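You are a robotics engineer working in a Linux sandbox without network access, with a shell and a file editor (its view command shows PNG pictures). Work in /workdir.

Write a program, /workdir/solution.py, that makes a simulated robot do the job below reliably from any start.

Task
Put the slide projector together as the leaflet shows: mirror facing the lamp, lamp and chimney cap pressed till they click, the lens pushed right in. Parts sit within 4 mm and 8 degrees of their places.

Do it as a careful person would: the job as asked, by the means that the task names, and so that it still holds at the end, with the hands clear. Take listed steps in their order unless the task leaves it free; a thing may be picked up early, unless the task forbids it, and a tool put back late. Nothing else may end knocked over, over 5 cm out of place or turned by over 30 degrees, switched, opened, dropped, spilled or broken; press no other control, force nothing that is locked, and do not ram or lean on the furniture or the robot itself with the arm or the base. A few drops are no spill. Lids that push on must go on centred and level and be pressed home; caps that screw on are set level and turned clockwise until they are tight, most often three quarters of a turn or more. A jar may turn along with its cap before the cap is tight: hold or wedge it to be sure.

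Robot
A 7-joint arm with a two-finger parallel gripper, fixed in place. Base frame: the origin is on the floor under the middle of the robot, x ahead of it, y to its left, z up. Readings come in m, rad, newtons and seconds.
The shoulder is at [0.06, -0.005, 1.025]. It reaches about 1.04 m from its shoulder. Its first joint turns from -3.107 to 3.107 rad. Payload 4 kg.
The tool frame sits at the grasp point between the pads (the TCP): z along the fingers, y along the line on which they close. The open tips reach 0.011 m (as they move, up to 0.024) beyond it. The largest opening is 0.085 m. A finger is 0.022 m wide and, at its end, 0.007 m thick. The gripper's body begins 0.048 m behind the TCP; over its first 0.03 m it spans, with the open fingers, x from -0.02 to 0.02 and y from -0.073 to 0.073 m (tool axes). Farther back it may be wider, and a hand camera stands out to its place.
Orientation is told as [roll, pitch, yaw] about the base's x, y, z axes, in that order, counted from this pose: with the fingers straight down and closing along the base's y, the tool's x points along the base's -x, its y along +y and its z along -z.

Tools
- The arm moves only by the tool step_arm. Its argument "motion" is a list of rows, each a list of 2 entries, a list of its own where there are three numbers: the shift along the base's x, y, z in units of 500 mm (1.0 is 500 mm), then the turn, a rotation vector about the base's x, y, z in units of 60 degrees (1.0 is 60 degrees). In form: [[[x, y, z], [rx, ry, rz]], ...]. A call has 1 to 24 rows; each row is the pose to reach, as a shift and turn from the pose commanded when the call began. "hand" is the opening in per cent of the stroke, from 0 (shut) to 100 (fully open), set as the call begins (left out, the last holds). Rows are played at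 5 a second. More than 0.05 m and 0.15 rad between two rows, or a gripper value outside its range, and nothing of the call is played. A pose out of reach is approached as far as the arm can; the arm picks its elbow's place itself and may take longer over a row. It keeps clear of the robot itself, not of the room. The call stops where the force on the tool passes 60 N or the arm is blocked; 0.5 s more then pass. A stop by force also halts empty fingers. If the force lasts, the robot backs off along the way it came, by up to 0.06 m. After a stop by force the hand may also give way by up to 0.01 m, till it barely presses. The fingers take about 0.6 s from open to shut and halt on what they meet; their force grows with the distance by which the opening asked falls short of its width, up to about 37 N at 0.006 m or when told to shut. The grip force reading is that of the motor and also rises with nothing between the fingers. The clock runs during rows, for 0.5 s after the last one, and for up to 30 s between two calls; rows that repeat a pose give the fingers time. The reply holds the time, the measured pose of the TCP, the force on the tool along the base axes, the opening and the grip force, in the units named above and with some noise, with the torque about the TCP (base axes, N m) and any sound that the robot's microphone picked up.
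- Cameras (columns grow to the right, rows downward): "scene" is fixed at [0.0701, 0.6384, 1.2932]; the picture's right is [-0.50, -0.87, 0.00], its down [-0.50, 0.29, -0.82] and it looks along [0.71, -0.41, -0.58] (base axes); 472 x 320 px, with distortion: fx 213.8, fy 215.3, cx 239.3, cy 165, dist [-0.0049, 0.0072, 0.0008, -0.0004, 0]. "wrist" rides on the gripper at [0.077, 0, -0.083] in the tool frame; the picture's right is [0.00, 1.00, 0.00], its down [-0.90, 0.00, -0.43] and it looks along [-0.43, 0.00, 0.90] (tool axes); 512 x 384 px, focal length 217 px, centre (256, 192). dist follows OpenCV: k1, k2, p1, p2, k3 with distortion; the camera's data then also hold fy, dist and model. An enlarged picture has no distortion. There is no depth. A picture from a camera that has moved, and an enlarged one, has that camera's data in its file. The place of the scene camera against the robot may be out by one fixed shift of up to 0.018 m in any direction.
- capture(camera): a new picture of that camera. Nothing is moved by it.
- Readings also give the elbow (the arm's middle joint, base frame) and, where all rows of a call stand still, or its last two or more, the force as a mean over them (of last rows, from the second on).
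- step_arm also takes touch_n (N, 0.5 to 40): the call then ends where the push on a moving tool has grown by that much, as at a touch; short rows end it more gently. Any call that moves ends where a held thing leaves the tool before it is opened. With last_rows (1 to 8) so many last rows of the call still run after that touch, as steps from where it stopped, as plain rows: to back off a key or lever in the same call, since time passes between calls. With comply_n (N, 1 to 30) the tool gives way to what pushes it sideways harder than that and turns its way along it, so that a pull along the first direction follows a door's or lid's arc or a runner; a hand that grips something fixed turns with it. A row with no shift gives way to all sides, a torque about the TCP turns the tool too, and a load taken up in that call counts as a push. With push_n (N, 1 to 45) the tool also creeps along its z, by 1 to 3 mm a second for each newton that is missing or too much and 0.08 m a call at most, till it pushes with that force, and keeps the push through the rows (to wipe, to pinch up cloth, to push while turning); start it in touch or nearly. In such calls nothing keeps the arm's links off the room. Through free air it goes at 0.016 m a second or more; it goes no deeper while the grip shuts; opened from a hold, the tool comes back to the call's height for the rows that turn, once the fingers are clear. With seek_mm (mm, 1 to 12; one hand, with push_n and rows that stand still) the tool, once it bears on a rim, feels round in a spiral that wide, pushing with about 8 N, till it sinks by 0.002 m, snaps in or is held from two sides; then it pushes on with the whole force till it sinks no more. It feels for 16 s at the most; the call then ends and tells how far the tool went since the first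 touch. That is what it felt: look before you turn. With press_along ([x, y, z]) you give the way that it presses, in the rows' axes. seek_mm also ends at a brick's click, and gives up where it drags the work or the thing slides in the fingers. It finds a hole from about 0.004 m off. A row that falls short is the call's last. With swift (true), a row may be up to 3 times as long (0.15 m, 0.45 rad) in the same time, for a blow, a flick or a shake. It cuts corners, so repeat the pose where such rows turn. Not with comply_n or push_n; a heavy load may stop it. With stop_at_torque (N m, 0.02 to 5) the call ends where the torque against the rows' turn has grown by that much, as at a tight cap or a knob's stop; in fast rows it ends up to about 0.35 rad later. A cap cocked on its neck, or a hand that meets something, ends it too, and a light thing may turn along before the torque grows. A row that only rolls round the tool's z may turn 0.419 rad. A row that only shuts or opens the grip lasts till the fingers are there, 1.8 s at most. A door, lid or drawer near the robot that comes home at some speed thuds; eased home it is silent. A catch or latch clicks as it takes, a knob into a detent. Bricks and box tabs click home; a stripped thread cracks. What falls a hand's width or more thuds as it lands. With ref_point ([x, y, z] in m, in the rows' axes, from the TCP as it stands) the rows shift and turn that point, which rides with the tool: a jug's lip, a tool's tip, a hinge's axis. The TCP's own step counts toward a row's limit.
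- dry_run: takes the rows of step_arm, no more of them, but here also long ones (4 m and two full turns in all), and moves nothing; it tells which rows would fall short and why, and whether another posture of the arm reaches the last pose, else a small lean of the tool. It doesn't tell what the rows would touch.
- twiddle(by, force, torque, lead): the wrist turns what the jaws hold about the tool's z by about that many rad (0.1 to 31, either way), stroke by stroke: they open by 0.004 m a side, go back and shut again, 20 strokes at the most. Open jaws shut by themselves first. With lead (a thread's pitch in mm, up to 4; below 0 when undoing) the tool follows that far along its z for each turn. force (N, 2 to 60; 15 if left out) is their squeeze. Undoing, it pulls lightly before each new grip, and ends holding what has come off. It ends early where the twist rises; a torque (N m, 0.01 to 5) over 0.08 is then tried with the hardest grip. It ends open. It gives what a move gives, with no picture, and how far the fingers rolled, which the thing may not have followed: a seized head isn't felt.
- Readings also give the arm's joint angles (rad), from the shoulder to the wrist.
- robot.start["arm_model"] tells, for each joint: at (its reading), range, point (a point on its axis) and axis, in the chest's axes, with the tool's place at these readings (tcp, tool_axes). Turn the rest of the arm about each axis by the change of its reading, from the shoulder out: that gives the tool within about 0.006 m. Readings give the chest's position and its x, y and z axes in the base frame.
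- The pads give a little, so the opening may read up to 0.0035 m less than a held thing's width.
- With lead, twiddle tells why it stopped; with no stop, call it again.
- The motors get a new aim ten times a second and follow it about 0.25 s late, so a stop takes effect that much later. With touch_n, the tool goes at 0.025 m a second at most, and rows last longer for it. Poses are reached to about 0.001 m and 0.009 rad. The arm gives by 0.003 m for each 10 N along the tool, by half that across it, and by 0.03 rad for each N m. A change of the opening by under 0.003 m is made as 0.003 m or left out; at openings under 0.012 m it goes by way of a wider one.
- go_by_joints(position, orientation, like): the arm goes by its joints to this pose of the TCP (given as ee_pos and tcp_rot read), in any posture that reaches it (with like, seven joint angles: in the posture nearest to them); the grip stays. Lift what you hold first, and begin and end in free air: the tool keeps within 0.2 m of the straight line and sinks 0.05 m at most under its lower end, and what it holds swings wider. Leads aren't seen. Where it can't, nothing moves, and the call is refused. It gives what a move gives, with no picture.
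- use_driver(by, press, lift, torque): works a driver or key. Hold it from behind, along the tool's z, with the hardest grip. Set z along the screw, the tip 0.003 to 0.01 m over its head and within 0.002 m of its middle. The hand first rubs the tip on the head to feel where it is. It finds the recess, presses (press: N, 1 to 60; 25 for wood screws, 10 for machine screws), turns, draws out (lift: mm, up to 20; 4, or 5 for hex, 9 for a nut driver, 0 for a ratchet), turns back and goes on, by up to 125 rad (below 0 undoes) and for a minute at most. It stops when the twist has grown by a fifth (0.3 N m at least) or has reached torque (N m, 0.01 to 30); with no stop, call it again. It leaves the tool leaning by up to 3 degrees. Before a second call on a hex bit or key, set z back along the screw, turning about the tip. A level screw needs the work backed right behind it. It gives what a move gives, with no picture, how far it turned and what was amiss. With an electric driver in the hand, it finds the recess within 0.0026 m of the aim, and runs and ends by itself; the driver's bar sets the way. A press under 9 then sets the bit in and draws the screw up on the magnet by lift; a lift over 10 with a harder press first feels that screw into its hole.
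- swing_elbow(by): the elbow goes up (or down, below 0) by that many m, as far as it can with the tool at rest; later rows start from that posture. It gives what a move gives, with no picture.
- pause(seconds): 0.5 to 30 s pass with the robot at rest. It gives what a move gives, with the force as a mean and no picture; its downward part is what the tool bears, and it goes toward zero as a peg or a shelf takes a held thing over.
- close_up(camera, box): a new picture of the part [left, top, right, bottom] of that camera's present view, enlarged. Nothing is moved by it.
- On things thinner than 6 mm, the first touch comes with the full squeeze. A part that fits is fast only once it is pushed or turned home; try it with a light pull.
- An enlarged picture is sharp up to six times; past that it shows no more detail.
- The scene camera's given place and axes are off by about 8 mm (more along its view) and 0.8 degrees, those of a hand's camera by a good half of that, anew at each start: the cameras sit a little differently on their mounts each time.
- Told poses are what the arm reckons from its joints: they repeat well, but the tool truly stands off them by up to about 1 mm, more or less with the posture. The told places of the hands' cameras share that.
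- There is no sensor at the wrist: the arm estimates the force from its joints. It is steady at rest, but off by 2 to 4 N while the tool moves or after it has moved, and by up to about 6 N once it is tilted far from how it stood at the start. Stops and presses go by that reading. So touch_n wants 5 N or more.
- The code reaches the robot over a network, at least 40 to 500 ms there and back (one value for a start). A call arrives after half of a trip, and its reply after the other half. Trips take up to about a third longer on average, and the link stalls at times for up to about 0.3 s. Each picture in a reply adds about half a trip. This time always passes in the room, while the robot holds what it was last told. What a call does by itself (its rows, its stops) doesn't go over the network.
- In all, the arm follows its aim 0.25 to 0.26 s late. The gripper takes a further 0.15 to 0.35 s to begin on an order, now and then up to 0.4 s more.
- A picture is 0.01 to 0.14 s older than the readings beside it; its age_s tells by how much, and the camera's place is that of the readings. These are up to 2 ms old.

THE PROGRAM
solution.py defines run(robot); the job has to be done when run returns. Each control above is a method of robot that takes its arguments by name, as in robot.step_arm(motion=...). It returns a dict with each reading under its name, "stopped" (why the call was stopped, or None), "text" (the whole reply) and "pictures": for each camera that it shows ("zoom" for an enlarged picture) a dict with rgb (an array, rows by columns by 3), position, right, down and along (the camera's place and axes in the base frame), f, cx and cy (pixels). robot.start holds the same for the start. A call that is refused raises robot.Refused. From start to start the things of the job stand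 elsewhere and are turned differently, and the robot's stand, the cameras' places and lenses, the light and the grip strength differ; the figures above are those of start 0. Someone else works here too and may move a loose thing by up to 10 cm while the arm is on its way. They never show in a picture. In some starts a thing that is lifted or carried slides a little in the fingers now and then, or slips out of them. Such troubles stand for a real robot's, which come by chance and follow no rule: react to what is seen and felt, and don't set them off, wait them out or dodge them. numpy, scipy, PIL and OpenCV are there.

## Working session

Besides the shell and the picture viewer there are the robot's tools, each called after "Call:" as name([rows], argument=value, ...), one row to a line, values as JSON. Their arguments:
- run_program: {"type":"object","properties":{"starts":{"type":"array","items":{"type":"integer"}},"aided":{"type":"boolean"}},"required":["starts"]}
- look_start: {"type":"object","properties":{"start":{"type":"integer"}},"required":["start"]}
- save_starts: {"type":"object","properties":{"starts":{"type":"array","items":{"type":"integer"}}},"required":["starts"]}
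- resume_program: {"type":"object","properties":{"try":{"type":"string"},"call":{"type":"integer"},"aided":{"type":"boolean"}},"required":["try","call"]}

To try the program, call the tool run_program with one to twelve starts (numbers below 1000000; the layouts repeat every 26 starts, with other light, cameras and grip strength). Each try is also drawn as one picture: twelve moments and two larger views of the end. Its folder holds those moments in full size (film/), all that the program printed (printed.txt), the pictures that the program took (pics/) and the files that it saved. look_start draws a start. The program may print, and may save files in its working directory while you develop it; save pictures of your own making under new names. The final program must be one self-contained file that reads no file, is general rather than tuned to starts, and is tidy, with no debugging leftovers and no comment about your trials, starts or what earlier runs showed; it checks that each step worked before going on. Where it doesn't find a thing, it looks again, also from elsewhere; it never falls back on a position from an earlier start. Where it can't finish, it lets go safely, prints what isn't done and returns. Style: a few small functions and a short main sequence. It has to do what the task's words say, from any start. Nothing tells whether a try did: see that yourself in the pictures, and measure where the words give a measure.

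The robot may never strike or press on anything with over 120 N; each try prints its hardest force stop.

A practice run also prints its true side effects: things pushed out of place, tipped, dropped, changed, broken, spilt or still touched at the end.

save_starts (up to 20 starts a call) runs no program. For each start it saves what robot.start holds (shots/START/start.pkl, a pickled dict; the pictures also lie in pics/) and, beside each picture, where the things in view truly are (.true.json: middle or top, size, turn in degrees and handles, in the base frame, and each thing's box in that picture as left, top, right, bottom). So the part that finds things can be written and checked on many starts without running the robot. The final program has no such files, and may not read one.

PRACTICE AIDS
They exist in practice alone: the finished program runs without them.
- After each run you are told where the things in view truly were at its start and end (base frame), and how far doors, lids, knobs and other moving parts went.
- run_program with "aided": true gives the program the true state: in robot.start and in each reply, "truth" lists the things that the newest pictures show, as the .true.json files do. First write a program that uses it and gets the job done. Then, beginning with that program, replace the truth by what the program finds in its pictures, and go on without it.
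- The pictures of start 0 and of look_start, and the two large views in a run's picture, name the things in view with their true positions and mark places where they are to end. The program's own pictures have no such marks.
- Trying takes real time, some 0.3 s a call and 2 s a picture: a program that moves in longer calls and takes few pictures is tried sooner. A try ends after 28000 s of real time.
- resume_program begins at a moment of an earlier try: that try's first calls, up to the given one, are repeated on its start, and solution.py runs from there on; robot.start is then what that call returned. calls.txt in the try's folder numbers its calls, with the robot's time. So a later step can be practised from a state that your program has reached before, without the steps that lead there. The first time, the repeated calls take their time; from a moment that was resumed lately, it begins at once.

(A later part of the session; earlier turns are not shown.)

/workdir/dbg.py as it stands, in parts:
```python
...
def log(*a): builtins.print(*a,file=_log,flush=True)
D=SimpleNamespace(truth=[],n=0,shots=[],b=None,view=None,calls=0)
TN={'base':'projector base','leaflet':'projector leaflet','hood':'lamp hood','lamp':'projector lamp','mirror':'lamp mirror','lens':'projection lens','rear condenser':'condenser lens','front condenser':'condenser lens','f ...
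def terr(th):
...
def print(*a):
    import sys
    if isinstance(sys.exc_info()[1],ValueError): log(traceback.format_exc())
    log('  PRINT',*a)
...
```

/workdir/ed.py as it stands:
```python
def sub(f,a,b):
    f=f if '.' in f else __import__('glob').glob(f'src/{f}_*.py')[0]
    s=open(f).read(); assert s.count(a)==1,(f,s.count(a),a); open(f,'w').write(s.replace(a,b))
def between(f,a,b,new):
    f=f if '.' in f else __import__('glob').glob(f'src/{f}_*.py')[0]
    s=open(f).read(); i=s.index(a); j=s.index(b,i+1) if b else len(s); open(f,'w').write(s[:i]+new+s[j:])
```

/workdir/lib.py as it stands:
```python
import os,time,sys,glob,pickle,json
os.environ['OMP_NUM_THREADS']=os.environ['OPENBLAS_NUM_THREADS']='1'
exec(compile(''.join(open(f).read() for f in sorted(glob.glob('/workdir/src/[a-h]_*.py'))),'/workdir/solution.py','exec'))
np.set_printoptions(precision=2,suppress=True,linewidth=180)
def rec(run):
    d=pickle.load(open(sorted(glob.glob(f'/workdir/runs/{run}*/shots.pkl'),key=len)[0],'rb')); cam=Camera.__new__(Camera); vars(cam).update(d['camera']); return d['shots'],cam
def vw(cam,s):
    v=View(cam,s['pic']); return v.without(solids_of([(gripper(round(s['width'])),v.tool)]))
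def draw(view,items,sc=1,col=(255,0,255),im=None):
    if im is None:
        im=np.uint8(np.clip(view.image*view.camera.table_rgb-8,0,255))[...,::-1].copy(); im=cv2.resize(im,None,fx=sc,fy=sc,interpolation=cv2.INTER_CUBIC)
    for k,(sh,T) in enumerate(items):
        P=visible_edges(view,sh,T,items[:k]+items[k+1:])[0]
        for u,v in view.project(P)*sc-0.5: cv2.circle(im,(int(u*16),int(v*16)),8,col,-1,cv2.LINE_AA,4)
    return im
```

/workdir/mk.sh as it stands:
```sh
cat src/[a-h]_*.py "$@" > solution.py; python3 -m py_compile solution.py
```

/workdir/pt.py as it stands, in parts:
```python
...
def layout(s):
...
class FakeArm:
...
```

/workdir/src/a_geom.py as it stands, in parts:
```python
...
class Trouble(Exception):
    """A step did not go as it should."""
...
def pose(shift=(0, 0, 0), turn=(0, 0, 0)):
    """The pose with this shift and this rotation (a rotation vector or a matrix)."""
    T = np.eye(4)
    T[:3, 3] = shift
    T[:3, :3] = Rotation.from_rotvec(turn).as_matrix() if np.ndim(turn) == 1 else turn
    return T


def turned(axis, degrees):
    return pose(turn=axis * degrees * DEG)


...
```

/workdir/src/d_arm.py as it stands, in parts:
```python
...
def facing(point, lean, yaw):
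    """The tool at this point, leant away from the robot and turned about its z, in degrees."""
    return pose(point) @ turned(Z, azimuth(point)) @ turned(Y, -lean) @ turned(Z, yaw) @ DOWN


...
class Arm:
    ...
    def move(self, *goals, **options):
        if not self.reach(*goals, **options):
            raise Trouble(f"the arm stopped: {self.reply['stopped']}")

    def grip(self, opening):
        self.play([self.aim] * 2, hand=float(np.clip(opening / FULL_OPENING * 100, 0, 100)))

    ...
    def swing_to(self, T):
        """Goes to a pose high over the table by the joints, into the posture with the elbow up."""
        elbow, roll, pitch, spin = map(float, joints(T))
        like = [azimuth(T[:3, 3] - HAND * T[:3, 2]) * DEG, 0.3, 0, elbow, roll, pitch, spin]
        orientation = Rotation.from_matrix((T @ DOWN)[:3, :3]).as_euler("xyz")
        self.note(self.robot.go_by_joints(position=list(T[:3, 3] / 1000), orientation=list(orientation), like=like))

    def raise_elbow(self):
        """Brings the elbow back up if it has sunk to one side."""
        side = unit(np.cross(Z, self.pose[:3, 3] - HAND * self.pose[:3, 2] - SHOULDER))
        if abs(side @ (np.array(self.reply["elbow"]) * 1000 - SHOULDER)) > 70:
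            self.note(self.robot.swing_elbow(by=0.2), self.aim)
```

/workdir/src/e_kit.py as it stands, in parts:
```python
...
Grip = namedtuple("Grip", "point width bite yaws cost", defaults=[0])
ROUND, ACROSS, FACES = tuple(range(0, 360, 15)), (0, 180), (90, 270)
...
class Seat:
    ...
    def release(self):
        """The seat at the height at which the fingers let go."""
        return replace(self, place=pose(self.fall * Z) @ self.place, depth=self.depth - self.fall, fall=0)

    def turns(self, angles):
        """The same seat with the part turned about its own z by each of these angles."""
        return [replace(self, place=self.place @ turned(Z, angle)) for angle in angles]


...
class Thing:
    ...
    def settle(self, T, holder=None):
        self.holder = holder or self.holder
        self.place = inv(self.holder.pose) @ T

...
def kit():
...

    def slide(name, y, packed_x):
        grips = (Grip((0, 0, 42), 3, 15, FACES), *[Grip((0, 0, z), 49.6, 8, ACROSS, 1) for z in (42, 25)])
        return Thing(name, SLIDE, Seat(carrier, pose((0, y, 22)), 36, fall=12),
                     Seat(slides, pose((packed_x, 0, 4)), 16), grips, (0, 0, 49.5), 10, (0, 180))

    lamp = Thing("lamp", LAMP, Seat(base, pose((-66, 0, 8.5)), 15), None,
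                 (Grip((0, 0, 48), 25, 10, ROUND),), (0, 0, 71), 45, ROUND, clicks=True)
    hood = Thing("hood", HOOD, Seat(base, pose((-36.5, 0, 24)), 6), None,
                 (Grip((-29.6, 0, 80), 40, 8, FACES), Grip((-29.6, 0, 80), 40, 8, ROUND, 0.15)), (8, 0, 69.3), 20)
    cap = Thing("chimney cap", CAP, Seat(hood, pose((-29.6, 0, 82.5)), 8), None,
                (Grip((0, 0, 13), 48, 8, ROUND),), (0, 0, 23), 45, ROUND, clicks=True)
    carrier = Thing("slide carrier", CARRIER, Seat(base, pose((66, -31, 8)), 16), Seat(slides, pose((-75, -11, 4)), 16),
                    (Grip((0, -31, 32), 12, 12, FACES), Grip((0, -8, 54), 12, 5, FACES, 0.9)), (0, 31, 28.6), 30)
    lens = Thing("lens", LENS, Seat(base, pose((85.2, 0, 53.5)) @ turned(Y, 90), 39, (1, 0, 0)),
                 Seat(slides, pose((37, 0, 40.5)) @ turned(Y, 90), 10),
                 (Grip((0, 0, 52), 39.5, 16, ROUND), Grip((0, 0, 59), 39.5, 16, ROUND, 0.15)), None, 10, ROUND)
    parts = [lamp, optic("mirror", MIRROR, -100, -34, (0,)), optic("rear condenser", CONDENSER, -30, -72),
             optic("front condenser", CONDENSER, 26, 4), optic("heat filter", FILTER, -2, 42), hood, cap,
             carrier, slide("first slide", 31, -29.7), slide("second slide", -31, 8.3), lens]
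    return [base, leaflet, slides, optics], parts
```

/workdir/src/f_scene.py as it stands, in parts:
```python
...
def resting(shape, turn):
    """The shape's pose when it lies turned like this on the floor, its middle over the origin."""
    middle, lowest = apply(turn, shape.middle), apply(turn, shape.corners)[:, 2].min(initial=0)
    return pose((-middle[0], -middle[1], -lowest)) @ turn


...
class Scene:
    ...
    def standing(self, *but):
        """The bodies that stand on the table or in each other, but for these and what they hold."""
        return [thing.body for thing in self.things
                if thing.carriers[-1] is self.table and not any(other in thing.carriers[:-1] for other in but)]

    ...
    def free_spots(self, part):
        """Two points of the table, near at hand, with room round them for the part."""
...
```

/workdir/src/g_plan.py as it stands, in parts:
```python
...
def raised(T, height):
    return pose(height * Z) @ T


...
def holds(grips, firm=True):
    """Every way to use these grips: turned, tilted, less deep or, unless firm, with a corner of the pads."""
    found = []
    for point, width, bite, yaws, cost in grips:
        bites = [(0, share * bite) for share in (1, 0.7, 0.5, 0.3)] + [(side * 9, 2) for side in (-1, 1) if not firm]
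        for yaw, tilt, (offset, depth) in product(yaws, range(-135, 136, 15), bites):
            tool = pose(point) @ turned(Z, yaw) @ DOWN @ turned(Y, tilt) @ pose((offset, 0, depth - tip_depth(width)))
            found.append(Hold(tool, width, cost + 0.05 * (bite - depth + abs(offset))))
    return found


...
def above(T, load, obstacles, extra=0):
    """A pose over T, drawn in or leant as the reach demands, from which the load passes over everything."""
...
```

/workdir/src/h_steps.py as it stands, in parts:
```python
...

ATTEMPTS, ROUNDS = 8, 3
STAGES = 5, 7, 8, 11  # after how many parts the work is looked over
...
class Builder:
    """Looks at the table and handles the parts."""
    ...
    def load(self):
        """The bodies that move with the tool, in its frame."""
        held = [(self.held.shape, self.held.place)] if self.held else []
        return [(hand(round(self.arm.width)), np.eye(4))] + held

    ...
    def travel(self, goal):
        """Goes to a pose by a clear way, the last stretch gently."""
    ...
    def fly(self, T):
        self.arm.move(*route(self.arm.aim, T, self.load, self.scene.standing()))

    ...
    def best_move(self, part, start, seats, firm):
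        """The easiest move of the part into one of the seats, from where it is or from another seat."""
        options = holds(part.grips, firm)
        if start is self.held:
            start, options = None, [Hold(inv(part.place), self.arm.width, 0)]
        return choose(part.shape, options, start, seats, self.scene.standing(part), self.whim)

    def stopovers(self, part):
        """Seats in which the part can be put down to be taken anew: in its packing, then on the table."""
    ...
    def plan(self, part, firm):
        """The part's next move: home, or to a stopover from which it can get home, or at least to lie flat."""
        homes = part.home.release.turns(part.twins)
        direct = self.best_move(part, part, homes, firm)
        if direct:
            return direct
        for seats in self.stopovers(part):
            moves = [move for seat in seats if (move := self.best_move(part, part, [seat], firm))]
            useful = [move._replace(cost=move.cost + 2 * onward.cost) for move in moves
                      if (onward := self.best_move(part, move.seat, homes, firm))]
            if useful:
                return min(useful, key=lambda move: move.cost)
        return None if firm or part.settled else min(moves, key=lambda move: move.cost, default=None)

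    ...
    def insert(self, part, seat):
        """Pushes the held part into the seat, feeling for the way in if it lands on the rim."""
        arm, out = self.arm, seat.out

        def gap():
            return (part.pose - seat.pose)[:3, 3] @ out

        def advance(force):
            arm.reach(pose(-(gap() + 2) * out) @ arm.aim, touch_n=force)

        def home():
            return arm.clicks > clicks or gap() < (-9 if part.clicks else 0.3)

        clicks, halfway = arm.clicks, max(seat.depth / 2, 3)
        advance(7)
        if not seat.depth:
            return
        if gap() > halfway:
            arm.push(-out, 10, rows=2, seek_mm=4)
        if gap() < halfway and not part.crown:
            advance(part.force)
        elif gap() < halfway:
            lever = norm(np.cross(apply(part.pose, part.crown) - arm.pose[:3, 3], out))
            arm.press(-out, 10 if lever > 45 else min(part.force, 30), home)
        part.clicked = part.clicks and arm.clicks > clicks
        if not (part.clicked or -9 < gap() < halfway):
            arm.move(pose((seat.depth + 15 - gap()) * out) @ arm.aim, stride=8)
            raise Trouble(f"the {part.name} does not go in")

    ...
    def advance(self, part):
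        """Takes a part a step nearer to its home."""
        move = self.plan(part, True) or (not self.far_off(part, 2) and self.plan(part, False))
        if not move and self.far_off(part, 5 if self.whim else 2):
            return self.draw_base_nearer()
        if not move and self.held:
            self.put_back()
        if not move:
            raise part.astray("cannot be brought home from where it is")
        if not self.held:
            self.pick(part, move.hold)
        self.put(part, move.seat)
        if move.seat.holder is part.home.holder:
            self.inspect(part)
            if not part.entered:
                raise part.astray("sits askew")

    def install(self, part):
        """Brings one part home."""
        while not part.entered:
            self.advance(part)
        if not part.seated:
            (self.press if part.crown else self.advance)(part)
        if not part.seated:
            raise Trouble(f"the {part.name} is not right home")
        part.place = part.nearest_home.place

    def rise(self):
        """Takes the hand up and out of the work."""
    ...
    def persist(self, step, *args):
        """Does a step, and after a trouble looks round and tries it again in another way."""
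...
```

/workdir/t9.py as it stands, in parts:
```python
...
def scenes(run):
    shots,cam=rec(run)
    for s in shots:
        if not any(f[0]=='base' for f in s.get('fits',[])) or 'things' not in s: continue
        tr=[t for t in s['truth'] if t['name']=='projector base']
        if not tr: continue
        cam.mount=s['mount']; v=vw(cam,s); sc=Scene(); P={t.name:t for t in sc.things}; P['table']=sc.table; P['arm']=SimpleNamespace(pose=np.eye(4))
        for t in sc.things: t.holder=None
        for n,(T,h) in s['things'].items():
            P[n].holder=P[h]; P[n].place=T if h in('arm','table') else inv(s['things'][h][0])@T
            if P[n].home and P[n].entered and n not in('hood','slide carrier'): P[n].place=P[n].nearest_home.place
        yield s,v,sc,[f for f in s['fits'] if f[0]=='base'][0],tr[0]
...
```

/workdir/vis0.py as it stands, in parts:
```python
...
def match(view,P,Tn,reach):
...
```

```bash
cd /workdir; cat src/a_geom.py src/c_vision.py
```

```text
"""Assembles the slide projector, guided by the wrist camera.

Lengths are in mm, angles in rad, and poses are 4 x 4 matrices in the robot's base frame.
"""
from collections import namedtuple
from contextlib import suppress
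from copy import copy
from dataclasses import dataclass, replace
from functools import lru_cache
from itertools import product
from types import SimpleNamespace

import cv2
import numpy as np
from numpy.linalg import inv, norm
from scipy.ndimage import map_coordinates
from scipy.spatial import ConvexHull
from scipy.spatial.transform import Rotation

X, Y, Z = np.eye(3)
DEG = np.pi / 180
RANDOM = np.random.default_rng(0)


class Trouble(Exception):
    """A step did not go as it should."""


# ---------------------------------------------------------------- geometry

def pose(shift=(0, 0, 0), turn=(0, 0, 0)):
    """The pose with this shift and this rotation (a rotation vector or a matrix)."""
    T = np.eye(4)
    T[:3, 3] = shift
    T[:3, :3] = Rotation.from_rotvec(turn).as_matrix() if np.ndim(turn) == 1 else turn
    return T


def turned(axis, degrees):
    return pose(turn=axis * degrees * DEG)


def apply(T, points):
    return np.asarray(points) @ T[:3, :3].T + T[:3, 3]


def apply_all(poses, points):
    return np.asarray(points) @ poses[:, :3, :3].transpose(0, 2, 1) + poses[:, None, :3, 3]


def nudge(T, change):
    """T, shifted by change[:3] and turned about its own origin by change[3:]."""
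    return pose(T[:3, 3] + change[:3], Rotation.from_rotvec(change[3:]).as_matrix() @ T[:3, :3])


def change(A, B):
    """The nudge that takes A to B."""
    return np.r_[B[:3, 3] - A[:3, 3], Rotation.from_matrix(B[:3, :3] @ A[:3, :3].T).as_rotvec()]


def spread(shift, degrees, frame=np.eye(4), lever=np.zeros(3)):
    """How far a pose may be out, along and about a frame's axes, as columns of nudges.

    The lever leads from the point about which it turns to its origin.
    """
    sizes, R = np.r_[np.broadcast_to(shift, 3), np.broadcast_to(degrees, 3) * DEG], frame[:3, :3]
    return np.block([[R, np.cross(R.T, lever).T], [0 * R, R]]) * sizes


def scatter(T, freedom, count):
    """T and so many poses round it."""
    nudges = np.vstack([np.zeros(6), RANDOM.normal(size=(count, 6)) @ freedom.T])
    poses = np.repeat(T[None], count + 1, 0)
    poses[:, :3, 3] += nudges[:, :3]
    poses[:, :3, :3] = Rotation.from_rotvec(nudges[:, 3:]).as_matrix() @ T[:3, :3]
    return poses


def unit(v):
    return v / np.maximum(norm(v, axis=-1, keepdims=True), 1e-9)


def span(size, middle=0):
    return middle - size / 2, middle + size / 2


# The ranges of log(red / green), log(blue / green) and log(green), relative to the table top.
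COLOURS = np.array([
    ((-0.05, 0.08), (-0.25, 0.12), (-0.5, 0.5)),
    ((-0.24, -0.08), (0.12, 0.45), (-1.4, -0.25)),
    ((-0.05, 0.2), (-0.1, 0.45), (-4, -0.9)),
    ((-0.08, 0.08), (0.16, 0.4), (-0.45, 1)),
    ((-0.08, 0.08), (0.12, 0.4), (-0.8, 1)),
    ((0.05, 0.6), (-1.5, -0.25), (-1.4, 0.5)),
    ((-1.5, -0.24), (-0.5, 0.1), (-1.5, 0.3)),
    ((0.45, 3), (-0.4, 0.5), (-2.5, 0)),
    ((0.11, 0.35), (-0.3, 0.15), (-1, 0.2)),
    ((-9, 9), (-9, 9), (-9, 9))])
BARE, SLATE, BLACK, WHITE, STEEL, GOLD, GREEN, RED, WOOD, ANY = range(len(COLOURS))

# A convex solid. Each row of its edges holds a point, the edge's direction there, the normals
# of the two faces that meet in it, and its kind: a box's edge, a rim, or a round side's contour.
Solid = namedtuple("Solid", "colour corners planes edges")
EDGE, RIM, CONTOUR = range(3)


def edge_rows(points, along, normal_a, normal_b, kind):
    vectors = np.broadcast_arrays(points, along, normal_a, normal_b)
    return np.column_stack([*vectors, np.full(len(points), kind)])


def line(a, b, normal_a, normal_b, kind=RIM):
    a, b = np.array([a, b], float)
    length = norm(b - a)
    steps = np.linspace(0.8, length - 0.8, max(5, int(length / 2.5)))[:, None]
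    return edge_rows(a + steps * unit(b - a), unit(b - a), normal_a, normal_b, kind)


def circle(count, phase=0):
    angles = (np.arange(count) + phase) * 2 * np.pi / count
    return np.column_stack([np.cos(angles), np.sin(angles), np.zeros(count)])


def box(colour, *limits):
    limits, axes, edges = np.sort(np.array(limits, float)), np.eye(3), []
    for k, a, b in product(range(3), (0, 1), (0, 1)):
        i, j = (k + 1) % 3, (k + 2) % 3
        ends = limits[i, a] * axes[i] + limits[j, b] * axes[j] + np.outer(limits[k], axes[k])
        edges.append(line(*ends, (2 * a - 1) * axes[i], (2 * b - 1) * axes[j], EDGE))
    planes = np.column_stack([np.vstack([axes, -axes]), np.r_[-limits[:, 1], limits[:, 0]]])
    return Solid(colour, np.array(list(product(*limits))), planes, np.vstack(edges))


def lathe(colour, *profile, x=0):
    """The solid that a profile of (radius, z) sweeps round an upright axis at this x."""
    profile, out = np.array(profile, float), circle(48)
    slopes = unit(np.diff(profile, axis=0))
    normals = np.vstack([(0, -1), slopes[:, ::-1] * (1, -1), (0, 1)])

    def swept(v, ring=out):
        return v[0] * ring + v[1] * Z

    edges = [edge_rows(x * X + swept(p), np.cross(Z, out), swept(a), swept(b), RIM if a @ b < 0.64 else CONTOUR)
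             for p, a, b in zip(profile, normals, normals[1:])]
    planes = [(0, 0, -1, profile[0, 1]), (0, 0, 1, -profile[-1, 1])]
    for p, q, slope, normal in zip(profile, profile[1:], slopes, normals[1:]):
        sides = [swept(normal, circle(48, phase)) for phase in (-0.5, 0.5)]
        for point in np.linspace(p, q, 2 * max(1, int(norm(q - p) / 2)) + 1)[1::2]:
            edges.append(edge_rows(x * X + swept(point), swept(slope), *sides, CONTOUR))
        facing, touching = swept(normal, circle(12)), x * X + swept(p, 0.966 * circle(12))
        planes.extend(np.column_stack([facing, -np.sum(facing * touching, 1)]))
    corners = np.vstack([x * X + swept(p) for p in profile])
    return Solid(colour, corners, np.array(planes), np.vstack(edges))


def slot(x, y, z):
    """The rim of an oblong opening in a top face."""
    corners = [(x[0], y[0], z), (x[1], y[0], z), (x[1], y[1], z), (x[0], y[1], z)]
    return np.vstack([line(corners[i - 1], corners[i], Z, Z) for i in range(4)])


def bore(middle, radius, normal):
    """The rim of a round opening."""
    out = circle(48)[:, :2] @ [np.roll(normal, 1), np.cross(normal, np.roll(normal, 1))]
    return edge_rows(middle + radius * out, np.cross(normal, out), normal, normal, RIM)


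def placed_edges(T, edges):
    vectors = (edges[:, 3:12].reshape(-1, 3) @ T[:3, :3].T).reshape(-1, 9)
    return np.column_stack([apply(T, edges[:, :3]), vectors, edges[:, 12]])


def placed(T, solid):
    return Solid(solid.colour, apply(T, solid.corners), solid.planes @ inv(T), placed_edges(T, solid.edges))


class Shape:
    """A body made of convex solids, with the edges that a camera can see on it."""

    def __init__(self, *solids, rims=()):
        self.solids, self.rims = solids, list(rims)
        self.corners = np.vstack([solid.corners for solid in solids])
        self.low, self.high = self.corners.min(0), self.corners.max(0)
        self.middle, self.size = (self.low + self.high) / 2, norm(self.high - self.low)
        edges = np.vstack([solid.edges for solid in solids] + list(rims))
        points, a, b, kind = edges[:, :3], edges[:, 6:9], edges[:, 9:12], edges[:, 12]
        bare = np.min([self.distance(points + 0.2 * d) for d in (a + b, a - b, b - a)], 0) > 0
        self.edges = edges[bare | (kind != EDGE)]
        self.colours = np.array([solid.colour for solid in solids])[self.distances(self.edges[:, :3]).argmin(0)]
        self.cloud = self.edges[np.unique(self.edges[:, :3] // 6, axis=0, return_index=True)[1], :3]

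    def distances(self, points):
        """How far the points lie outside each solid (below 0: inside)."""
        return np.array([(points @ solid.planes[:, :3].T + solid.planes[:, 3]).max(1) for solid in self.solids])

    def distance(self, points):
        return self.distances(points).min(0)

    def hides(self, eye, points):
        """Which of the points the body hides from the eye."""
        hidden, sight = np.zeros(len(points), bool), self.middle - eye
        near = norm(np.cross(unit(points - eye), sight), axis=1) < self.size / 2
        for solid in self.solids if near.any() else ():
            rate = (points - eye) @ solid.planes[:, :3].T + 1e-9
            crossing = -(solid.planes @ np.append(eye, 1) + 0.1) / rate
            enters = np.where(rate < 0, crossing, 0).max(1, initial=0)
            hidden |= enters < np.where(rate > 0, crossing, 1).min(1, initial=1)
        return hidden


def solids_of(bodies):
    """The solids of several bodies, each a shape and its pose."""
    return [placed(T, solid) for shape, T in bodies for solid in shape.solids]


def joined(bodies):
    return Shape(*solids_of(bodies), rims=[placed_edges(T, rim) for shape, T in bodies for rim in shape.rims])


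# ---------------------------------------------------------------- seeing

def picture_pose(picture):
    axes = np.column_stack([picture[key] for key in ("right", "down", "along")])
    return pose(np.array(picture["position"]) * 1000, Rotation.from_matrix(axes).as_matrix())


def plainness(slope):
    """How surely a change of brightness per pixel is an edge, from 0 to 1."""
    return np.clip((slope - 0.012) / 0.04, 0, 1)


class Camera:
    """The wrist camera: its told and its true place on the tool, and how it shows the table."""

    def __init__(self, picture, tool):
        self.told = self.mount = inv(tool) @ picture_pose(picture)
        self.table_rgb = None

    def balance(self, pictures):
        """Takes the table top's colour from pictures in which it fills much of the view."""
        rgb = np.vstack([picture["rgb"].reshape(-1, 3) for picture in pictures]) + 8.0
        self.table_rgb = np.median(rgb[(rgb[:, 2] < 0.78 * rgb[:, 1]) & (rgb[:, 1] > 60)], 0)


class View:
    """One picture of the wrist camera."""

    def __init__(self, camera, picture):
        self.camera, self.tool = camera, picture_pose(picture) @ inv(camera.told)
        self.focus, self.centre = picture["f"], np.array([picture["cx"], picture["cy"]])
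        self.image = cv2.GaussianBlur(np.float32((picture["rgb"] + 8.0) / camera.table_rgb), (0, 0), 0.7)
        self.size = np.array(self.image.shape[1::-1])
        self.clear = np.pad(np.ones(self.size[::-1] - 8, np.uint8), 4)
        self.colours, self.grain = self.colour_map(), self.edge_map()

    def colour_map(self):
        """For each of COLOURS, how well each pixel fits it."""
        red, green, blue = np.log(self.image).transpose(2, 0, 1)
        seen = np.dstack([red - green, blue - green, green])
        outside = [(seen - seen.clip(*np.transpose(r))) / (0.03, 0.05, 0.15) for r in COLOURS]
        fits = np.exp(-np.sum(np.square(outside), -1), dtype=np.float32)
        fits[SLATE:ANY] *= 1 - fits[BARE]
        return fits

    def edge_map(self):
        """For each pixel, a vector as long as its edge is plain, at twice the angle of its normal."""
        down, right = np.gradient(np.sqrt(self.image), axis=(0, 1))
        doubled = np.sum((right + 1j * down) ** 2, -1)
        doubled *= plainness(abs(doubled) ** 0.5) / (abs(doubled) + 1e-9)
        return np.dstack([doubled.real, doubled.imag])

    def cover(self, solids):
        """The pixels on and just round these solids."""
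        covered = np.zeros_like(self.clear)
        for solid in solids:
            cv2.fillConvexPoly(covered, cv2.convexHull(np.int32(self.project(solid.corners).clip(-5000, 5000))), 1)
        return cv2.dilate(covered, np.ones((5, 5), np.uint8))

    def without(self, solids):
        """The same view with these solids blanked out."""
        view = copy(self)
        view.clear = self.clear & (1 - self.cover(solids))
        return view

    def against(self, solids, colours):
        """The same view for seeking these colours: solids that have them are blanked out, others count as bare."""
        alike = {ANY, *colours, *((WHITE, STEEL) if {WHITE, STEEL} & colours else ())}
        view = self.without([solid for solid in solids if solid.colour in alike])
        view.colours = self.colours.copy()
        view.colours[BARE] = np.where(self.cover(solids), 1 - self.colours[list(colours)].max(0), self.colours[BARE])
        return view

    def ground(self):
        """The points of the table's plane that the pixels show."""
        eye, axes = self.pose[:3, 3], self.pose[:3, :3]
        spots = np.dstack(np.meshgrid(*map(np.arange, self.size))) - self.centre
        rays = spots @ axes[:, :2].T + self.focus * axes[:, 2]
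        return eye + rays * (TABLE - eye[2]) / np.minimum(rays[..., 2:], -1)

    def seen_from(self, tool):
        """The same view, as if it had been taken with the tool at this pose."""
        view = copy(self)
        view.tool = tool
        return view

    @property
    def pose(self):
        return self.tool @ self.camera.mount

    def project(self, points):
        local = apply(inv(self.pose), points)
        return self.centre + self.focus * local[..., :2] / np.maximum(local[..., 2:], 5)

    def pixels(self, points):
        """The rows and columns at which the points lie."""
        spots = self.project(points).clip(0, self.size - 1).astype(int)
        return spots[..., 1], spots[..., 0]

    def scale(self, points):
        """Pixels per mm at about the points' distance."""
        return self.focus / max(apply(inv(self.pose), points)[:, 2].mean(), 50)


def likeness(views, colour, points, doubt=0.01):
    """How much the points have this colour, in the views that show them."""
    clear = np.array([view.clear[view.pixels(points)] for view in views])
    alike = np.array([view.colours[colour][view.pixels(points)] for view in views])
    return np.sum(clear * alike, 0) / (clear.sum(0) + doubt)


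@lru_cache(maxsize=None)
def probes(shape):
    """Points on the shape's skin and points just outside its edges, as edge rows with a colour."""
    skin, halo = [], []
    for solid in shape.solids:
        middle, size = solid.corners.mean(0), np.ptp(solid.corners, axis=0)
        count = int(np.sqrt(size @ np.roll(size, 1)))
        rays = RANDOM.dirichlet(np.full(len(solid.corners), 2 / len(solid.corners)), count) @ solid.corners - middle
        rate = rays @ solid.planes[:, :3].T / -(solid.planes @ np.append(middle, 1))
        normals = solid.planes[rate.argmax(1), :3]
        skin.append(edge_rows(middle + rays / rate.max(1)[:, None], normals, normals, normals, solid.colour))
        edges = solid.edges[RANDOM.choice(len(solid.edges), count * (1 + 3 * (len(solid.corners) > 8)))]
        outside = edges[:, :3] + 7 * unit(edges[:, 6:9] + edges[:, 9:12])
        halo.append(np.column_stack([outside, edges[:, 3:12], np.full(len(edges), BARE)]))
    skin, halo, hull = np.vstack(skin), np.vstack(halo), ConvexHull(shape.corners).equations
    outside = (halo[:, :3] @ hull[:, :3].T + hull[:, 3]).max(1) > 4
    return skin[shape.distance(skin[:, :3] + skin[:, 6:9]) > 0], halo[outside]


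def resemblance(views, shape, poses, every=1):
    """For each pose, how well the pictures show the shape's colours there and the table round it."""
    skin, halo = (rows[::every] for rows in probes(shape))
    rows, is_skin = np.vstack([skin, halo]), np.arange(len(skin) + len(halo)) < len(skin)
    points = apply_all(poses, rows[:, :3])
    seen, alike = np.zeros((2, len(poses), len(rows)))
    for view in views:
        eye = np.einsum("nij,ni->nj", poses[:, :3, :3], view.pose[:3, 3] - poses[:, :3, 3])
        a, b = (unit(eye - shape.middle) @ rows[:, k:k + 3].T for k in (6, 9))
        pixels = view.pixels(points)
        weight = np.where(is_skin, a.clip(0), a * b < 0) * view.clear[pixels]
        seen += weight
        alike += weight * view.colours[(rows[:, 12].astype(int), *pixels)]
    inner, outer = (alike[:, k].sum(1) / (seen[:, k].sum(1) + 0.04 * k.sum()) for k in (is_skin, ~is_skin))
    return inner * (0.1 + 0.9 * outer)


def visible_edges(view, shape, T, others):
    """The shape's edge points in sight, in the base frame, their normals in the picture and their colours."""
    edges, eye = shape.edges, view.pose[:3, 3]
    sight = unit(apply(inv(T), eye) - edges[:, :3])
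    a, b = np.sum(sight * edges[:, 6:9], 1), np.sum(sight * edges[:, 9:12], 1)
    seen = np.flatnonzero(np.where(edges[:, 12] == CONTOUR, a * b < 0, np.maximum(a, b) > 0.15))
    seen = seen[view.clear[view.pixels(apply(T, edges[seen, :3]))] > 0]
    for body, B in [(shape, T), *others]:
        seen = seen[~body.hides(apply(inv(B), eye), apply(inv(B) @ T, edges[seen, :3]))]
    points = apply(T, edges[seen, :3])
    along = view.project(apply(T, edges[seen, :3] + 0.1 * edges[seen, 3:6])) - view.project(points)
    return points, unit(along)[:, ::-1] * (1, -1), shape.colours[seen]


def visibility(view, shape, T, others):
    """How many edge points in sight fix the shape's place, in the direction in which they are fewest."""
    across = visible_edges(view, shape, T, others)[1]
    return np.linalg.eigvalsh(across.T @ across)[0]


def alignment(views, shape, poses, others, blur):
    """For each of these neighbouring poses, how well the shape's edges lie on the pictures'."""
    score = np.zeros(len(poses))
    for view in views:
        points, across, _ = visible_edges(view, shape, poses[0], others)
        if len(points):
            every = len(points) * len(views) // 400 + 1
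            grain = cv2.GaussianBlur(view.grain, (0, 0), blur * view.scale(points))
            pixels = view.pixels(apply_all(poses @ inv(poses[0]), points[::every]))
            a, b = across[::every].T
            score += every * np.einsum("npk,kp->n", grain[pixels], [a * a - b * b, 2 * a * b])
    return score


def nearest_edges(view, spots, across, colours, reach):
    """How many pixels across from each spot the picture has an edge of that colour, and how plain it is."""
    steps = np.arange(-np.ceil(reach) - 3, np.ceil(reach) + 3.5, 0.5)
    columns, rows = (spots[:, None] + steps[:, None] * across[:, None] - 0.5).transpose(2, 0, 1)
    values = np.sqrt([map_coordinates(view.image[..., k], [rows, columns], order=1, mode="nearest") for k in range(3)])
    alike = map_coordinates(view.colours, [colours[:, None] + 0 * rows, rows, columns], order=1, mode="nearest")
    alike = 0.7 + 0.3 * np.maximum(alike[:, :-10], alike[:, 10:])
    slope = norm(values[..., 5:-3] - values[..., 3:-5], axis=0)
    before, here, after, steps = slope[:, :-2], slope[:, 1:-1], slope[:, 2:], steps[5:-5]
    merit = ((here >= after) & (here > before)) * alike * np.sqrt(here) * np.exp(-(steps / reach) ** 2)
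    best = np.arange(len(spots)), merit.argmax(1)
    between = 0.25 * (before - after)[best] / np.minimum((before - 2 * here + after)[best], -1e-9)
    return steps[best[1]] + between.clip(-0.25, 0.25), (merit[best] > 0) * alike[best] * plainness(here[best])


def evidence(view, shape, T, reach, others=()):
    """Compares the shape's edges at T with the picture's, up to reach mm away.

    Gives the normal equations (6 x 7) for a nudge of T, and each edge point's agreement.
    """
    points, across, colours = visible_edges(view, shape, T, others)
    if len(points) < 4:
        return np.zeros((6, 7)), np.zeros(0)
    local, scale = apply(inv(view.pose), points), view.scale(points)
    reach = max(reach, 1.5 / scale)
    miss, plain = nearest_edges(view, view.project(points), across, colours, reach * scale)
    slope = np.column_stack([across, -np.sum(across * local[:, :2], 1) / local[:, 2]])
    slope = slope * view.focus / scale / local[:, 2:] @ view.pose[:3, :3].T
    rows = np.column_stack([slope, np.cross(points - T[:3, 3], slope), miss / scale])
    agreement = plain / (1 + (miss / scale / (0.5 * reach)) ** 2) ** 2
    return rows[:, :6].T * agreement @ rows / reach ** 2, agreement


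class Fit(namedtuple("Fit", "pose support count")):
    """A pose found for a shape, and how many of how many edge points agree with the pictures."""

    @property
    def agreement(self):
        return self.support / (self.count + 5)


def snap(views, shape, T, expected, freedom, others):
    """Moves the shape from T onto the nearest edges."""
    stiffness = inv(freedom @ freedom.T)
    for reach in (1.6, 1.2, 1, 0.8, 0.8):
        equations, agreement = zip(*[evidence(view, shape, T, reach, others) for view in views])
        total = sum(equations) + np.column_stack([stiffness, stiffness @ change(T, expected)])
        T = nudge(T, np.linalg.solve(total[:, :6], total[:, 6]))
    agreement = np.concatenate(agreement)
    return Fit(T, agreement.sum(), len(agreement))


def best_few(poses, scores, shape, count, apart):
    """The best poses, no two of which put the shape within so many mm of each other."""
    corners = apply_all(poses, list(product(*zip(shape.low, shape.high))))
    left = np.argsort(-scores)
    while len(left) and count:
        yield poses[left[0]]
        left, count = left[norm(corners[left] - corners[left[0]], axis=-1).max(1) > apart], count - 1


def fit(views, shape, expected, freedom, others=(), tries=4, widths=(1,)):
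    """The pose at which the shape's edges agree best, sought over so many times its freedom."""
    found = [snap(views, shape, expected, expected, freedom, others)]
    for width in widths:
        poses = scatter(expected, width * freedom, 1500)
        for T in best_few(poses, alignment(views, shape, poses, others, 1.2), shape, tries, 4):
            near = scatter(T, 0.3 * width * freedom, 300)
            T = near[alignment(views, shape, near, others, 0.6).argmax()]
            found.append(snap(views, shape, T, expected, width * freedom, others))

    def worth(one):
        distance = norm(inv(freedom) @ change(expected, one.pose))
        return (one.support - 0.2 * one.count) / (found[0].count + 20) - 0.06 * np.log1p(distance ** 2 / 4)

    return max(found, key=worth)


def flipped(shape, T):
    """The three poses in which the shape fills the same box as at T."""
    middle = pose(shape.middle)
    return [T @ middle @ turned(axis, 180) @ inv(middle) for axis in (X, Y, Z)]


def merit(views, shape, seen):
    """How surely the pictures show the shape where it was fitted, by its edges and its colours."""
    return seen.agreement * resemblance(views, shape, seen.pose[None])[0] ** 0.5


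def search(views, shape, guesses, freedom, others):
    """Fits of the shape near the likeliest of the guesses, first by colour, then by edges."""
    parts = np.array_split(guesses, len(guesses) // 4000 + 1)
    guesses = guesses[np.argsort(-np.concatenate([resemblance(views, shape, part, 7) for part in parts]))[:1500]]
    for T in best_few(guesses, resemblance(views, shape, guesses), shape, 8, 25):
        for size in (1, 0.8, 0.6, 0.4):
            near = scatter(T, freedom * size, 100)
            T = near[resemblance(views, shape, near).argmax()]
        yield fit(views, shape, T, freedom, others, 1)


def find_pads(view):
    """Sets the camera's place on the tool from a picture of the open pads."""
    pads = fit([view], pad_marks(), view.tool, spread(5, 0.2), tries=12)
    if pads.agreement < 0.5:
        raise Trouble("the camera does not show the pads")
    view.camera.mount = inv(pads.pose) @ view.pose


def calibrate(pad_view, views, T):
    """Refines the camera's place on the tool together with the base's pose T, which it gives."""
    camera, pads = pad_view.camera, pad_marks()
    sizes = np.r_[5, 5, 0.2, np.array([0.02, 0.02, 3]) * DEG, 5, 5, 5, np.full(3, 0.5 * DEG)]
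    for doubt in (5, 2, 1, 0.3):
        total = np.column_stack([np.diag(sizes ** -2), np.zeros(12)])
        total[2, 12] = (TABLE - T[2, 3]) * total[2, 2]
        for view, shape, at in [(pad_view, pads, pad_view.tool), *[(view, BASE, T) for view in views]]:
            seen = fit([view], shape, at, spread(doubt if shape is BASE else 0.7, doubt / 5)).pose
            weight = evidence(view, shape, seen, 0.8)[0][:, :6]
            weight = weight @ inv(np.eye(6) + spread(0.3, 0.05) ** 2 @ weight)
            by_camera = spread(1, 1 / DEG, view.tool, at[:3, 3] - view.pose[:3, 3])
            effect = np.hstack([np.eye(6) * (shape is BASE), -by_camera])
            total += effect.T @ weight @ np.column_stack([effect, change(at, seen)])
        step = np.linalg.solve(total[:, :12], total[:, 12])
        T, camera.mount = nudge(T, step[:6]), nudge(camera.mount, step[6:])
    return T
```

```bash
cd /workdir; cat > e11.py <<'E'
from ed import *
sub('e','depth=self.depth - self.fall, fall=0)','depth=self.depth - self.fall)')
sub('h','if not (part.clicked or -9 < gap() < halfway):','if not (part.clicked or -9 - seat.fall < gap() < halfway):')
sub('d','''    def raise_elbow(self):''','''    @property
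    def bent_back(self):
        """Whether the wrist has bent through its straight position, which the planning does not expect."""
        return self.reply["joint angles"][5] < 0

    def raise_elbow(self):''')
sub('h','''        """Takes a part a step nearer to its home."""
''','''        """Takes a part a step nearer to its home."""
        if self.arm.bent_back and not self.held:
            self.rise()
            self.arm.swing_to(facing(self.arm.aim[:3, 3], 0, 180))
''')
E
python3 e11.py; grep -n '"joint angles"\|joint_angles' dbg.py | head -3
cat > pf.py <<'E'
from pt import *
for s in (1,3,8,16):
  for name in ('first slide','slide carrier'):
    sc=layout(s); b=Builder.__new__(Builder); b.scene=sc; b.arm=FakeArm(); b.whim=0
    part=next(p for p in sc.parts if p.name==name)
    for p in sc.parts[:sc.parts.index(part)]: p.holder,p.place=p.home.holder,p.home.place
    o=''
    for yaw in (0,50,110,200,290):
        part.holder,part.place=part.packing.holder,part.packing.place
        spot=sc.free_spots(part)[0]
        part.settle(pose(spot)@turned(Z,yaw)@resting(part.shape,turned(Y,90)),sc.table)
        m=b.plan(part,True); t='F'
        if not m: m=b.plan(part,False); t='c'
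        o+=' | '+(f"{t} w{m.hold.width} c{m.hold.cost:.2f} {getattr(m.seat.holder,'name','table')}" if m else 'none')
    print(s,name,o,flush=True)
E
python3 pf.py
```

```text
1 first slide  | none | none | none | none | none
1 slide carrier  | none | none | none | none | none
3 first slide  | none | none | none | none | none
3 slide carrier  | none | none | none | none | none
8 first slide  | none | none | none | none | none
8 slide carrier  | none | none | none | none | none
16 first slide  | none | none | none | none | none
16 slide carrier  | none | none | none | none | none
```

```bash
cd /workdir; for f in runs/0{28,29,30,31,32,33}_start*/log.txt; do awk -v f=$f '/^== /{p=$2" "$3} /^   (pick|put|insert|recover|survey)/{s=$1} /left the tool/ && /#/{print substr(f,6,12),p,s,$1,$4,$5,$6,$7, ($0~/thud/?"thud":"")}' $f; done; ls runs | grep -c "^0\(28\|29\|30\|31\|32\|33\)"; grep -n "joint angles\|joint_angles" runs/033_start52/calls.txt | head -2; python3 -c "
import pickle;d=pickle.load(open('/workdir/shots/0/start.pkl','rb'));print(d.keys())"
```

```text
028_start10/ first slide survey #319 [ 530.4 -74.7 1096.8] thud
028_start10/ second slide pick #344 [ 676. -124.9 831.1] 
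028_start15/ first slide pick #177 [ 509.6 -331.4 831.1] 
028_start8/l second slide pick #205 [ 611.7 -387.3 831.5] 
031_start6/l front condenser put #99 [445.8 292.7 915.2] [-0. 
032_start49/ rear condenser put #74 [799.9 66.4 914.9] [ 
033_start53/ first slide pick #252 [639.3 -96.5 830.4] [ 
033_start53/ first slide recover #290 [ 502.2 79.5 1074.2] thud
033_start69/ first slide pick #201 [ 501.9 -141.5 829.7] 
50
dict_keys(['stopped', 'text', 'time_s', 'ee_pos', 'tcp_rot', 'contact_force', 'torque', 'grip_width', 'grasp_force', 'joint angles', 'elbow', 'chest position', 'chest axes', 'pictures', 'arm_model'])awk: fatal: cannot open file `runs/029_start*/log.txt' for reading: No such file or directory
awk: fatal: cannot open file `runs/030_start*/log.txt' for reading: No such file or directory
```

```bash
cd /workdir; cat > sl.py <<'E'
import sys,glob,re,numpy as np,collections
for d in sorted(sum([glob.glob(f'runs/{r}_start*') for r in sys.argv[1:]],[])):
    o='';plan=None;fresh=False
    for l in open(d+'/log.txt'):
        m=re.match(r'   plan (.*?) (True|False) \(([\d.]+), ([\d.]+)',l)
        if m: plan=(m[1],m[3],m[4])
        if l.startswith('   pick'): fresh=2
        m=re.match(r'    hold (.*?) slid \[([^]]*)\]',l)
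        if m and fresh:
            fresh-=1; v=np.array(m[2].split(),float)
            if fresh==0 and np.linalg.norm(v)>3: o+=f' {plan[0][:9]}(c{float(plan[2]):.2f}){v.round().astype(int)}'
        if 'left the tool' in l and '#' in l: o+=f' DROP:{plan[0][:9]}(c{float(plan[2]):.2f})'
    if o: print(d[5:],o)
E
python3 sl.py 028 031 032 033
```

```text
028_start10  mirror(c0.00)[-2  0  7] front con(c0.00)[-1  0  8] first sli(c0.00)[0 1 5] DROP:first sli(c0.00) DROP:second sl(c0.00)
028_start15  rear cond(c0.00)[1 0 7] DROP:first sli(c0.00) first sli(c0.00)[ 1 -1  5]
028_start20  lamp(c0.20)[-12   0  11]
028_start21  first sli(c0.00)[1 0 3]
028_start22  slide car(c0.20)[-1 -1  3]
028_start7  lamp(c0.20)[-1  0  3] mirror(c0.00)[ 1 -1  5]
028_start8  DROP:second sl(c0.00)
031_start1  rear cond(c0.00)[1 1 6] front con(c0.00)[0 0 5]
031_start10  rear cond(c0.00)[-4  1 12]
031_start11  hood(c0.27)[-2  0  4]
031_start15  mirror(c0.00)[ 1  0 14] rear cond(c0.00)[ 1  0 23]
031_start18  mirror(c0.00)[0 0 6] hood(c0.35)[-4 -1  2] hood(c0.00)[0 0 6]
031_start20  mirror(c0.00)[ 0 -2  6] rear cond(c0.00)[ 0 -2  3]
031_start22  mirror(c0.00)[-1 -1  7]
031_start6  mirror(c0.00)[-1  0  3] DROP:front con(c0.00) chimney c(c0.00)[13 -1  0] chimney c(c0.00)[  5   0 -11] second sl(c0.00)[0 0 3]
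031_start7  lamp(c0.25)[-2 -1  4]
031_start8  mirror(c0.00)[-1  0  5] front con(c0.00)[-1  0  6] slide car(c0.00)[2 0 3]
032_start28  mirror(c0.00)[-1  0  4] front con(c0.00)[-2  0  8] heat filt(c0.00)[-2  0  4] slide car(c0.00)[-2  0 15] second sl(c0.00)[-3  2  6] lens(c0.55)[-3  0 -1]
032_start30  lens(c0.24)[-2  1 16]
032_start35  lamp(c0.25)[-3  0  3]
032_start47  heat filt(c0.00)[-1  1  9]
032_start49  lamp(c0.25)[-2  1  3] mirror(c0.00)[-4  0  3] DROP:rear cond(c0.00) front con(c0.00)[-2  1  2] second sl(c0.00)[-2  0  5]
033_start53  heat filt(c0.00)[0 0 7] DROP:first sli(c0.53) first sli(c0.53)[-1 -1  6] DROP:first sli(c0.53)
033_start62  lamp(c0.25)[-2  1  2]
033_start63  mirror(c0.00)[0 1 4] hood(c0.27)[-3  1  3]
033_start69  DROP:first sli(c0.53) first sli(c0.53)[0 1 7]
033_start74  lamp(c0.00)[-3  0  1]
```

```bash
cd /workdir; cat > e12.py <<'E'
from ed import *
sub('e','def slide(name, y, packed_x):','def slide(name, y, packed_x, fall):')
sub('e','36, fall=12)','36, fall=fall)')
sub('e','slide("first slide", 31, -29.7), slide("second slide", -31, 8.3)','slide("first slide", 31, -29.7, 19), slide("second slide", -31, 8.3, 10)')
sub('e','''Grip((0, -8, 54), 12, 5, FACES, 0.9)), (0, 31, 28.6), 30)''','''Grip((0, -8, 54), 12, 5, FACES, 0.9),
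                     Grip((0, 0, 45), 24, 4, ACROSS, 1.5)), (0, 31, 28.6), 30)''')
sub('g','''        bites = [(0, share * bite) for share in (1, 0.7, 0.5, 0.3)] + [(side * 9, 2) for side in (-1, 1) if not firm]
''','''        bites = [(0, share * bite) for share in (1, 0.7, 0.5, 0.3)]
        bites += [(side * (11 - depth), depth) for side in (-1, 1) for depth in (2, 0.4) if not firm]
''')
E
python3 e12.py; python3 pf.py; python3 pt.py 0 1 2 3 4 5 6 7 8 9 10 11 12
```

```text
1 first slide  | none | none | none | none | none
1 slide carrier  | none | none | c w24 c2.05 slide block | c w24 c2.05 slide block | none
3 first slide  | none | none | c w49.6 c1.91 slide block | none | none
3 slide carrier  | none | none | c w24 c2.05 slide block | none | none
8 first slide  | c w49.6 c1.91 slide carrier | c w49.6 c1.91 slide carrier | c w49.6 c1.91 slide carrier | c w49.6 c1.91 slide carrier | c w49.6 c1.91 slide carrier
8 slide carrier  | c w24 c2.05 slide block | c w24 c2.05 slide block | c w24 c2.05 slide block | c w24 c2.05 slide block | c w24 c2.05 slide block
16 first slide  | none | c w49.6 c1.91 slide block | none | none | none
16 slide carrier  | none | c w24 c2.05 slide block | none | none | none
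 0 45/45c25 0/0      15/15    0/0      0/0      30/30c12 15/15    0/0      0/0c22t  0/0t     15/15c55 5
 1 45/45c25 0/0      0/0      0/0      0/0      45/45c35>0/0 15/15    0/0      0/0c22t  15/15t   21/21c55 7
 2 21/75c35 0/0      0/0      0/0      0/0      30/30c12 30/30c12 0/0      15/15c22t 15/15t   21/21c55 5
 3 15/75c15 0/0      0/0      0/0      0/0      15/15    0/0      0/0      0/0c22t  0/0t     0/0c24   4
 4 21/75c35 0/0      0/0      0/0      0/0      0/0      0/0      0/0      0/0c22t  0/0t     0/0c24   5
 5 15/75c25 0/0      0/0      0/0      0/0      15/15    0/0      0/0      0/0c22t  0/0t     15/15c24 5
 6 30/60c15 0/0      0/0      0/0      0/0      45/45c35 0/0      0/0      0/0c22t  0/0t     0/0c24   6
 7 15/15c25>45/45c25 0/0      0/0      0/0      0/0      0/0      0/0      0/0      0/0c22t  0/0t     0/0c24   7
 8 45/45c25 15/15    0/0      0/0      0/0      45/45c35 15/15    0/0      0/0c22t  0/0t     15/15c55 4
 9 45/45c25 15/15    15/15    0/0      0/0      45/45c35 15/15    0/0      0/0c22t  0/0t     0/0c24   4
10 15/15c25>60/30c35 15/15    15/15    0/0      0/0      30/30c27 0/0      0/0      0/0c22t  0/0t     0/0c24   12
11 15/75c25 15/15    0/0      0/0      0/0      30/30c27 15/15    0/0      0/0c22t  0/0t     0/0c24   6
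12 30/60c15 0/0      0/0      0/0      0/0      15/15c15 0/0      0/0      0/0c22t  0/0t     0/0c24   5
```

```bash
cd /workdir; cat > e13.py <<'E'
from ed import *
between('h','''        homes = part.home.release.turns(part.twins)''','''        return None if firm''','''        goals = part.home.release.turns(part.twins)
        direct = self.best_move(part, part, goals, firm)
        if direct:
            return direct
        for seats in self.stopovers(part):
            moves = [move for seat in seats if (move := self.best_move(part, part, [seat], firm))]
            useful = [move._replace(cost=move.cost + 2 * onward.cost) for move in moves
                      if (onward := self.best_move(part, move.seat, goals, firm))]
            if useful:
                return min(useful, key=lambda move: move.cost)
            goals = goals + [seat for seat in seats if seat.depth and self.best_move(part, seat, goals, firm)]
''')
sub('h','''        while not part.entered:
            self.advance(part)
        if not part.seated:
''','''        for _ in range(MOVES):
            if not part.entered:
                self.advance(part)
        if part.entered and not part.seated:
''')
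sub('h','ATTEMPTS, ROUNDS = 8, 3','ATTEMPTS, MOVES, ROUNDS = 8, 6, 3')
E
python3 e13.py; time python3 pf.py
cat > drop2.py <<'E'

# ======== practice: lay carrier and slides flat on purpose
_pick=Builder.pick; _dropped=set()
def _dpick(self,part,hold):
    _pick(self,part,hold); arm=self.arm
    if part.name in _dropped or part.name not in WHICH: return
    _dropped.add(part.name)
    spot=self.scene.free_spots(part)[D.rng.integers(2)]
    T=facing(spot+(D.rng.uniform(90,150))*Z,D.rng.uniform(5,25),D.rng.uniform(110,250))
    self.fly(above(T,self.load,self.scene.standing())); self.travel(T); arm.grip(arm.width+20)
    log(f'  DROP {part.name}'); arm.move(raised(arm.aim,40)); raise Trouble('test drop')
Builder.pick=_dpick
WHICH=('slide carrier','first slide','second slide')
def _run(robot):
    b=Builder(robot); D.rng=np.random.default_rng(int(abs(b.arm.pose[:3,3].sum())*1000)); b.persist(b.get_bearings); bad=[]
    for part in [p for p in b.scene.parts if p.name in ('hood',*WHICH)]:
        if getattr(part.home.holder,'name','') in bad: continue
        try: b.persist(b.install,part)
        except Trouble:
            bad.append(part.name); log('  FAILED',part.name)
            if b.held: b.arm.grip(85)
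            if part.holder is not b.scene.table: b.scene.parts.remove(part)
    builtins.print('failed',bad); b.rise()
ATTEMPTS=5
E
sh mk.sh dbg.py drop2.py
```

```text
1 first slide  | c w49.6 c1.91 table | c w49.6 c1.91 table | c w49.6 c1.91 table | c w49.6 c1.91 table | c w49.6 c1.91 table
1 slide carrier  | c w24 c1.50 table | c w24 c1.50 table | c w24 c2.05 slide block | c w24 c2.05 slide block | c w24 c1.50 table
3 first slide  | c w49.6 c1.91 table | c w49.6 c1.91 table | c w49.6 c1.91 slide block | c w49.6 c1.91 table | c w49.6 c1.91 table
3 slide carrier  | c w24 c1.50 table | c w24 c1.50 table | c w24 c2.05 slide block | c w24 c1.50 table | c w24 c1.50 table
8 first slide  | c w49.6 c1.91 slide carrier | c w49.6 c1.91 slide carrier | c w49.6 c1.91 slide carrier | c w49.6 c1.91 slide carrier | c w49.6 c1.91 slide carrier
8 slide carrier  | c w24 c2.05 slide block | c w24 c2.05 slide block | c w24 c2.05 slide block | c w24 c2.05 slide block | c w24 c2.05 slide block
16 first slide  | c w49.6 c1.91 table | c w49.6 c1.91 slide block | c w49.6 c1.91 table | c w49.6 c1.91 table | c w49.6 c1.91 table
16 slide carrier  | c w24 c1.50 table | c w24 c2.05 slide block | c w24 c1.50 table | c w24 c1.50 table | c w24 c1.50 table
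real	2m25.606s
user	2m24.284s
sys	0m0.386s
```

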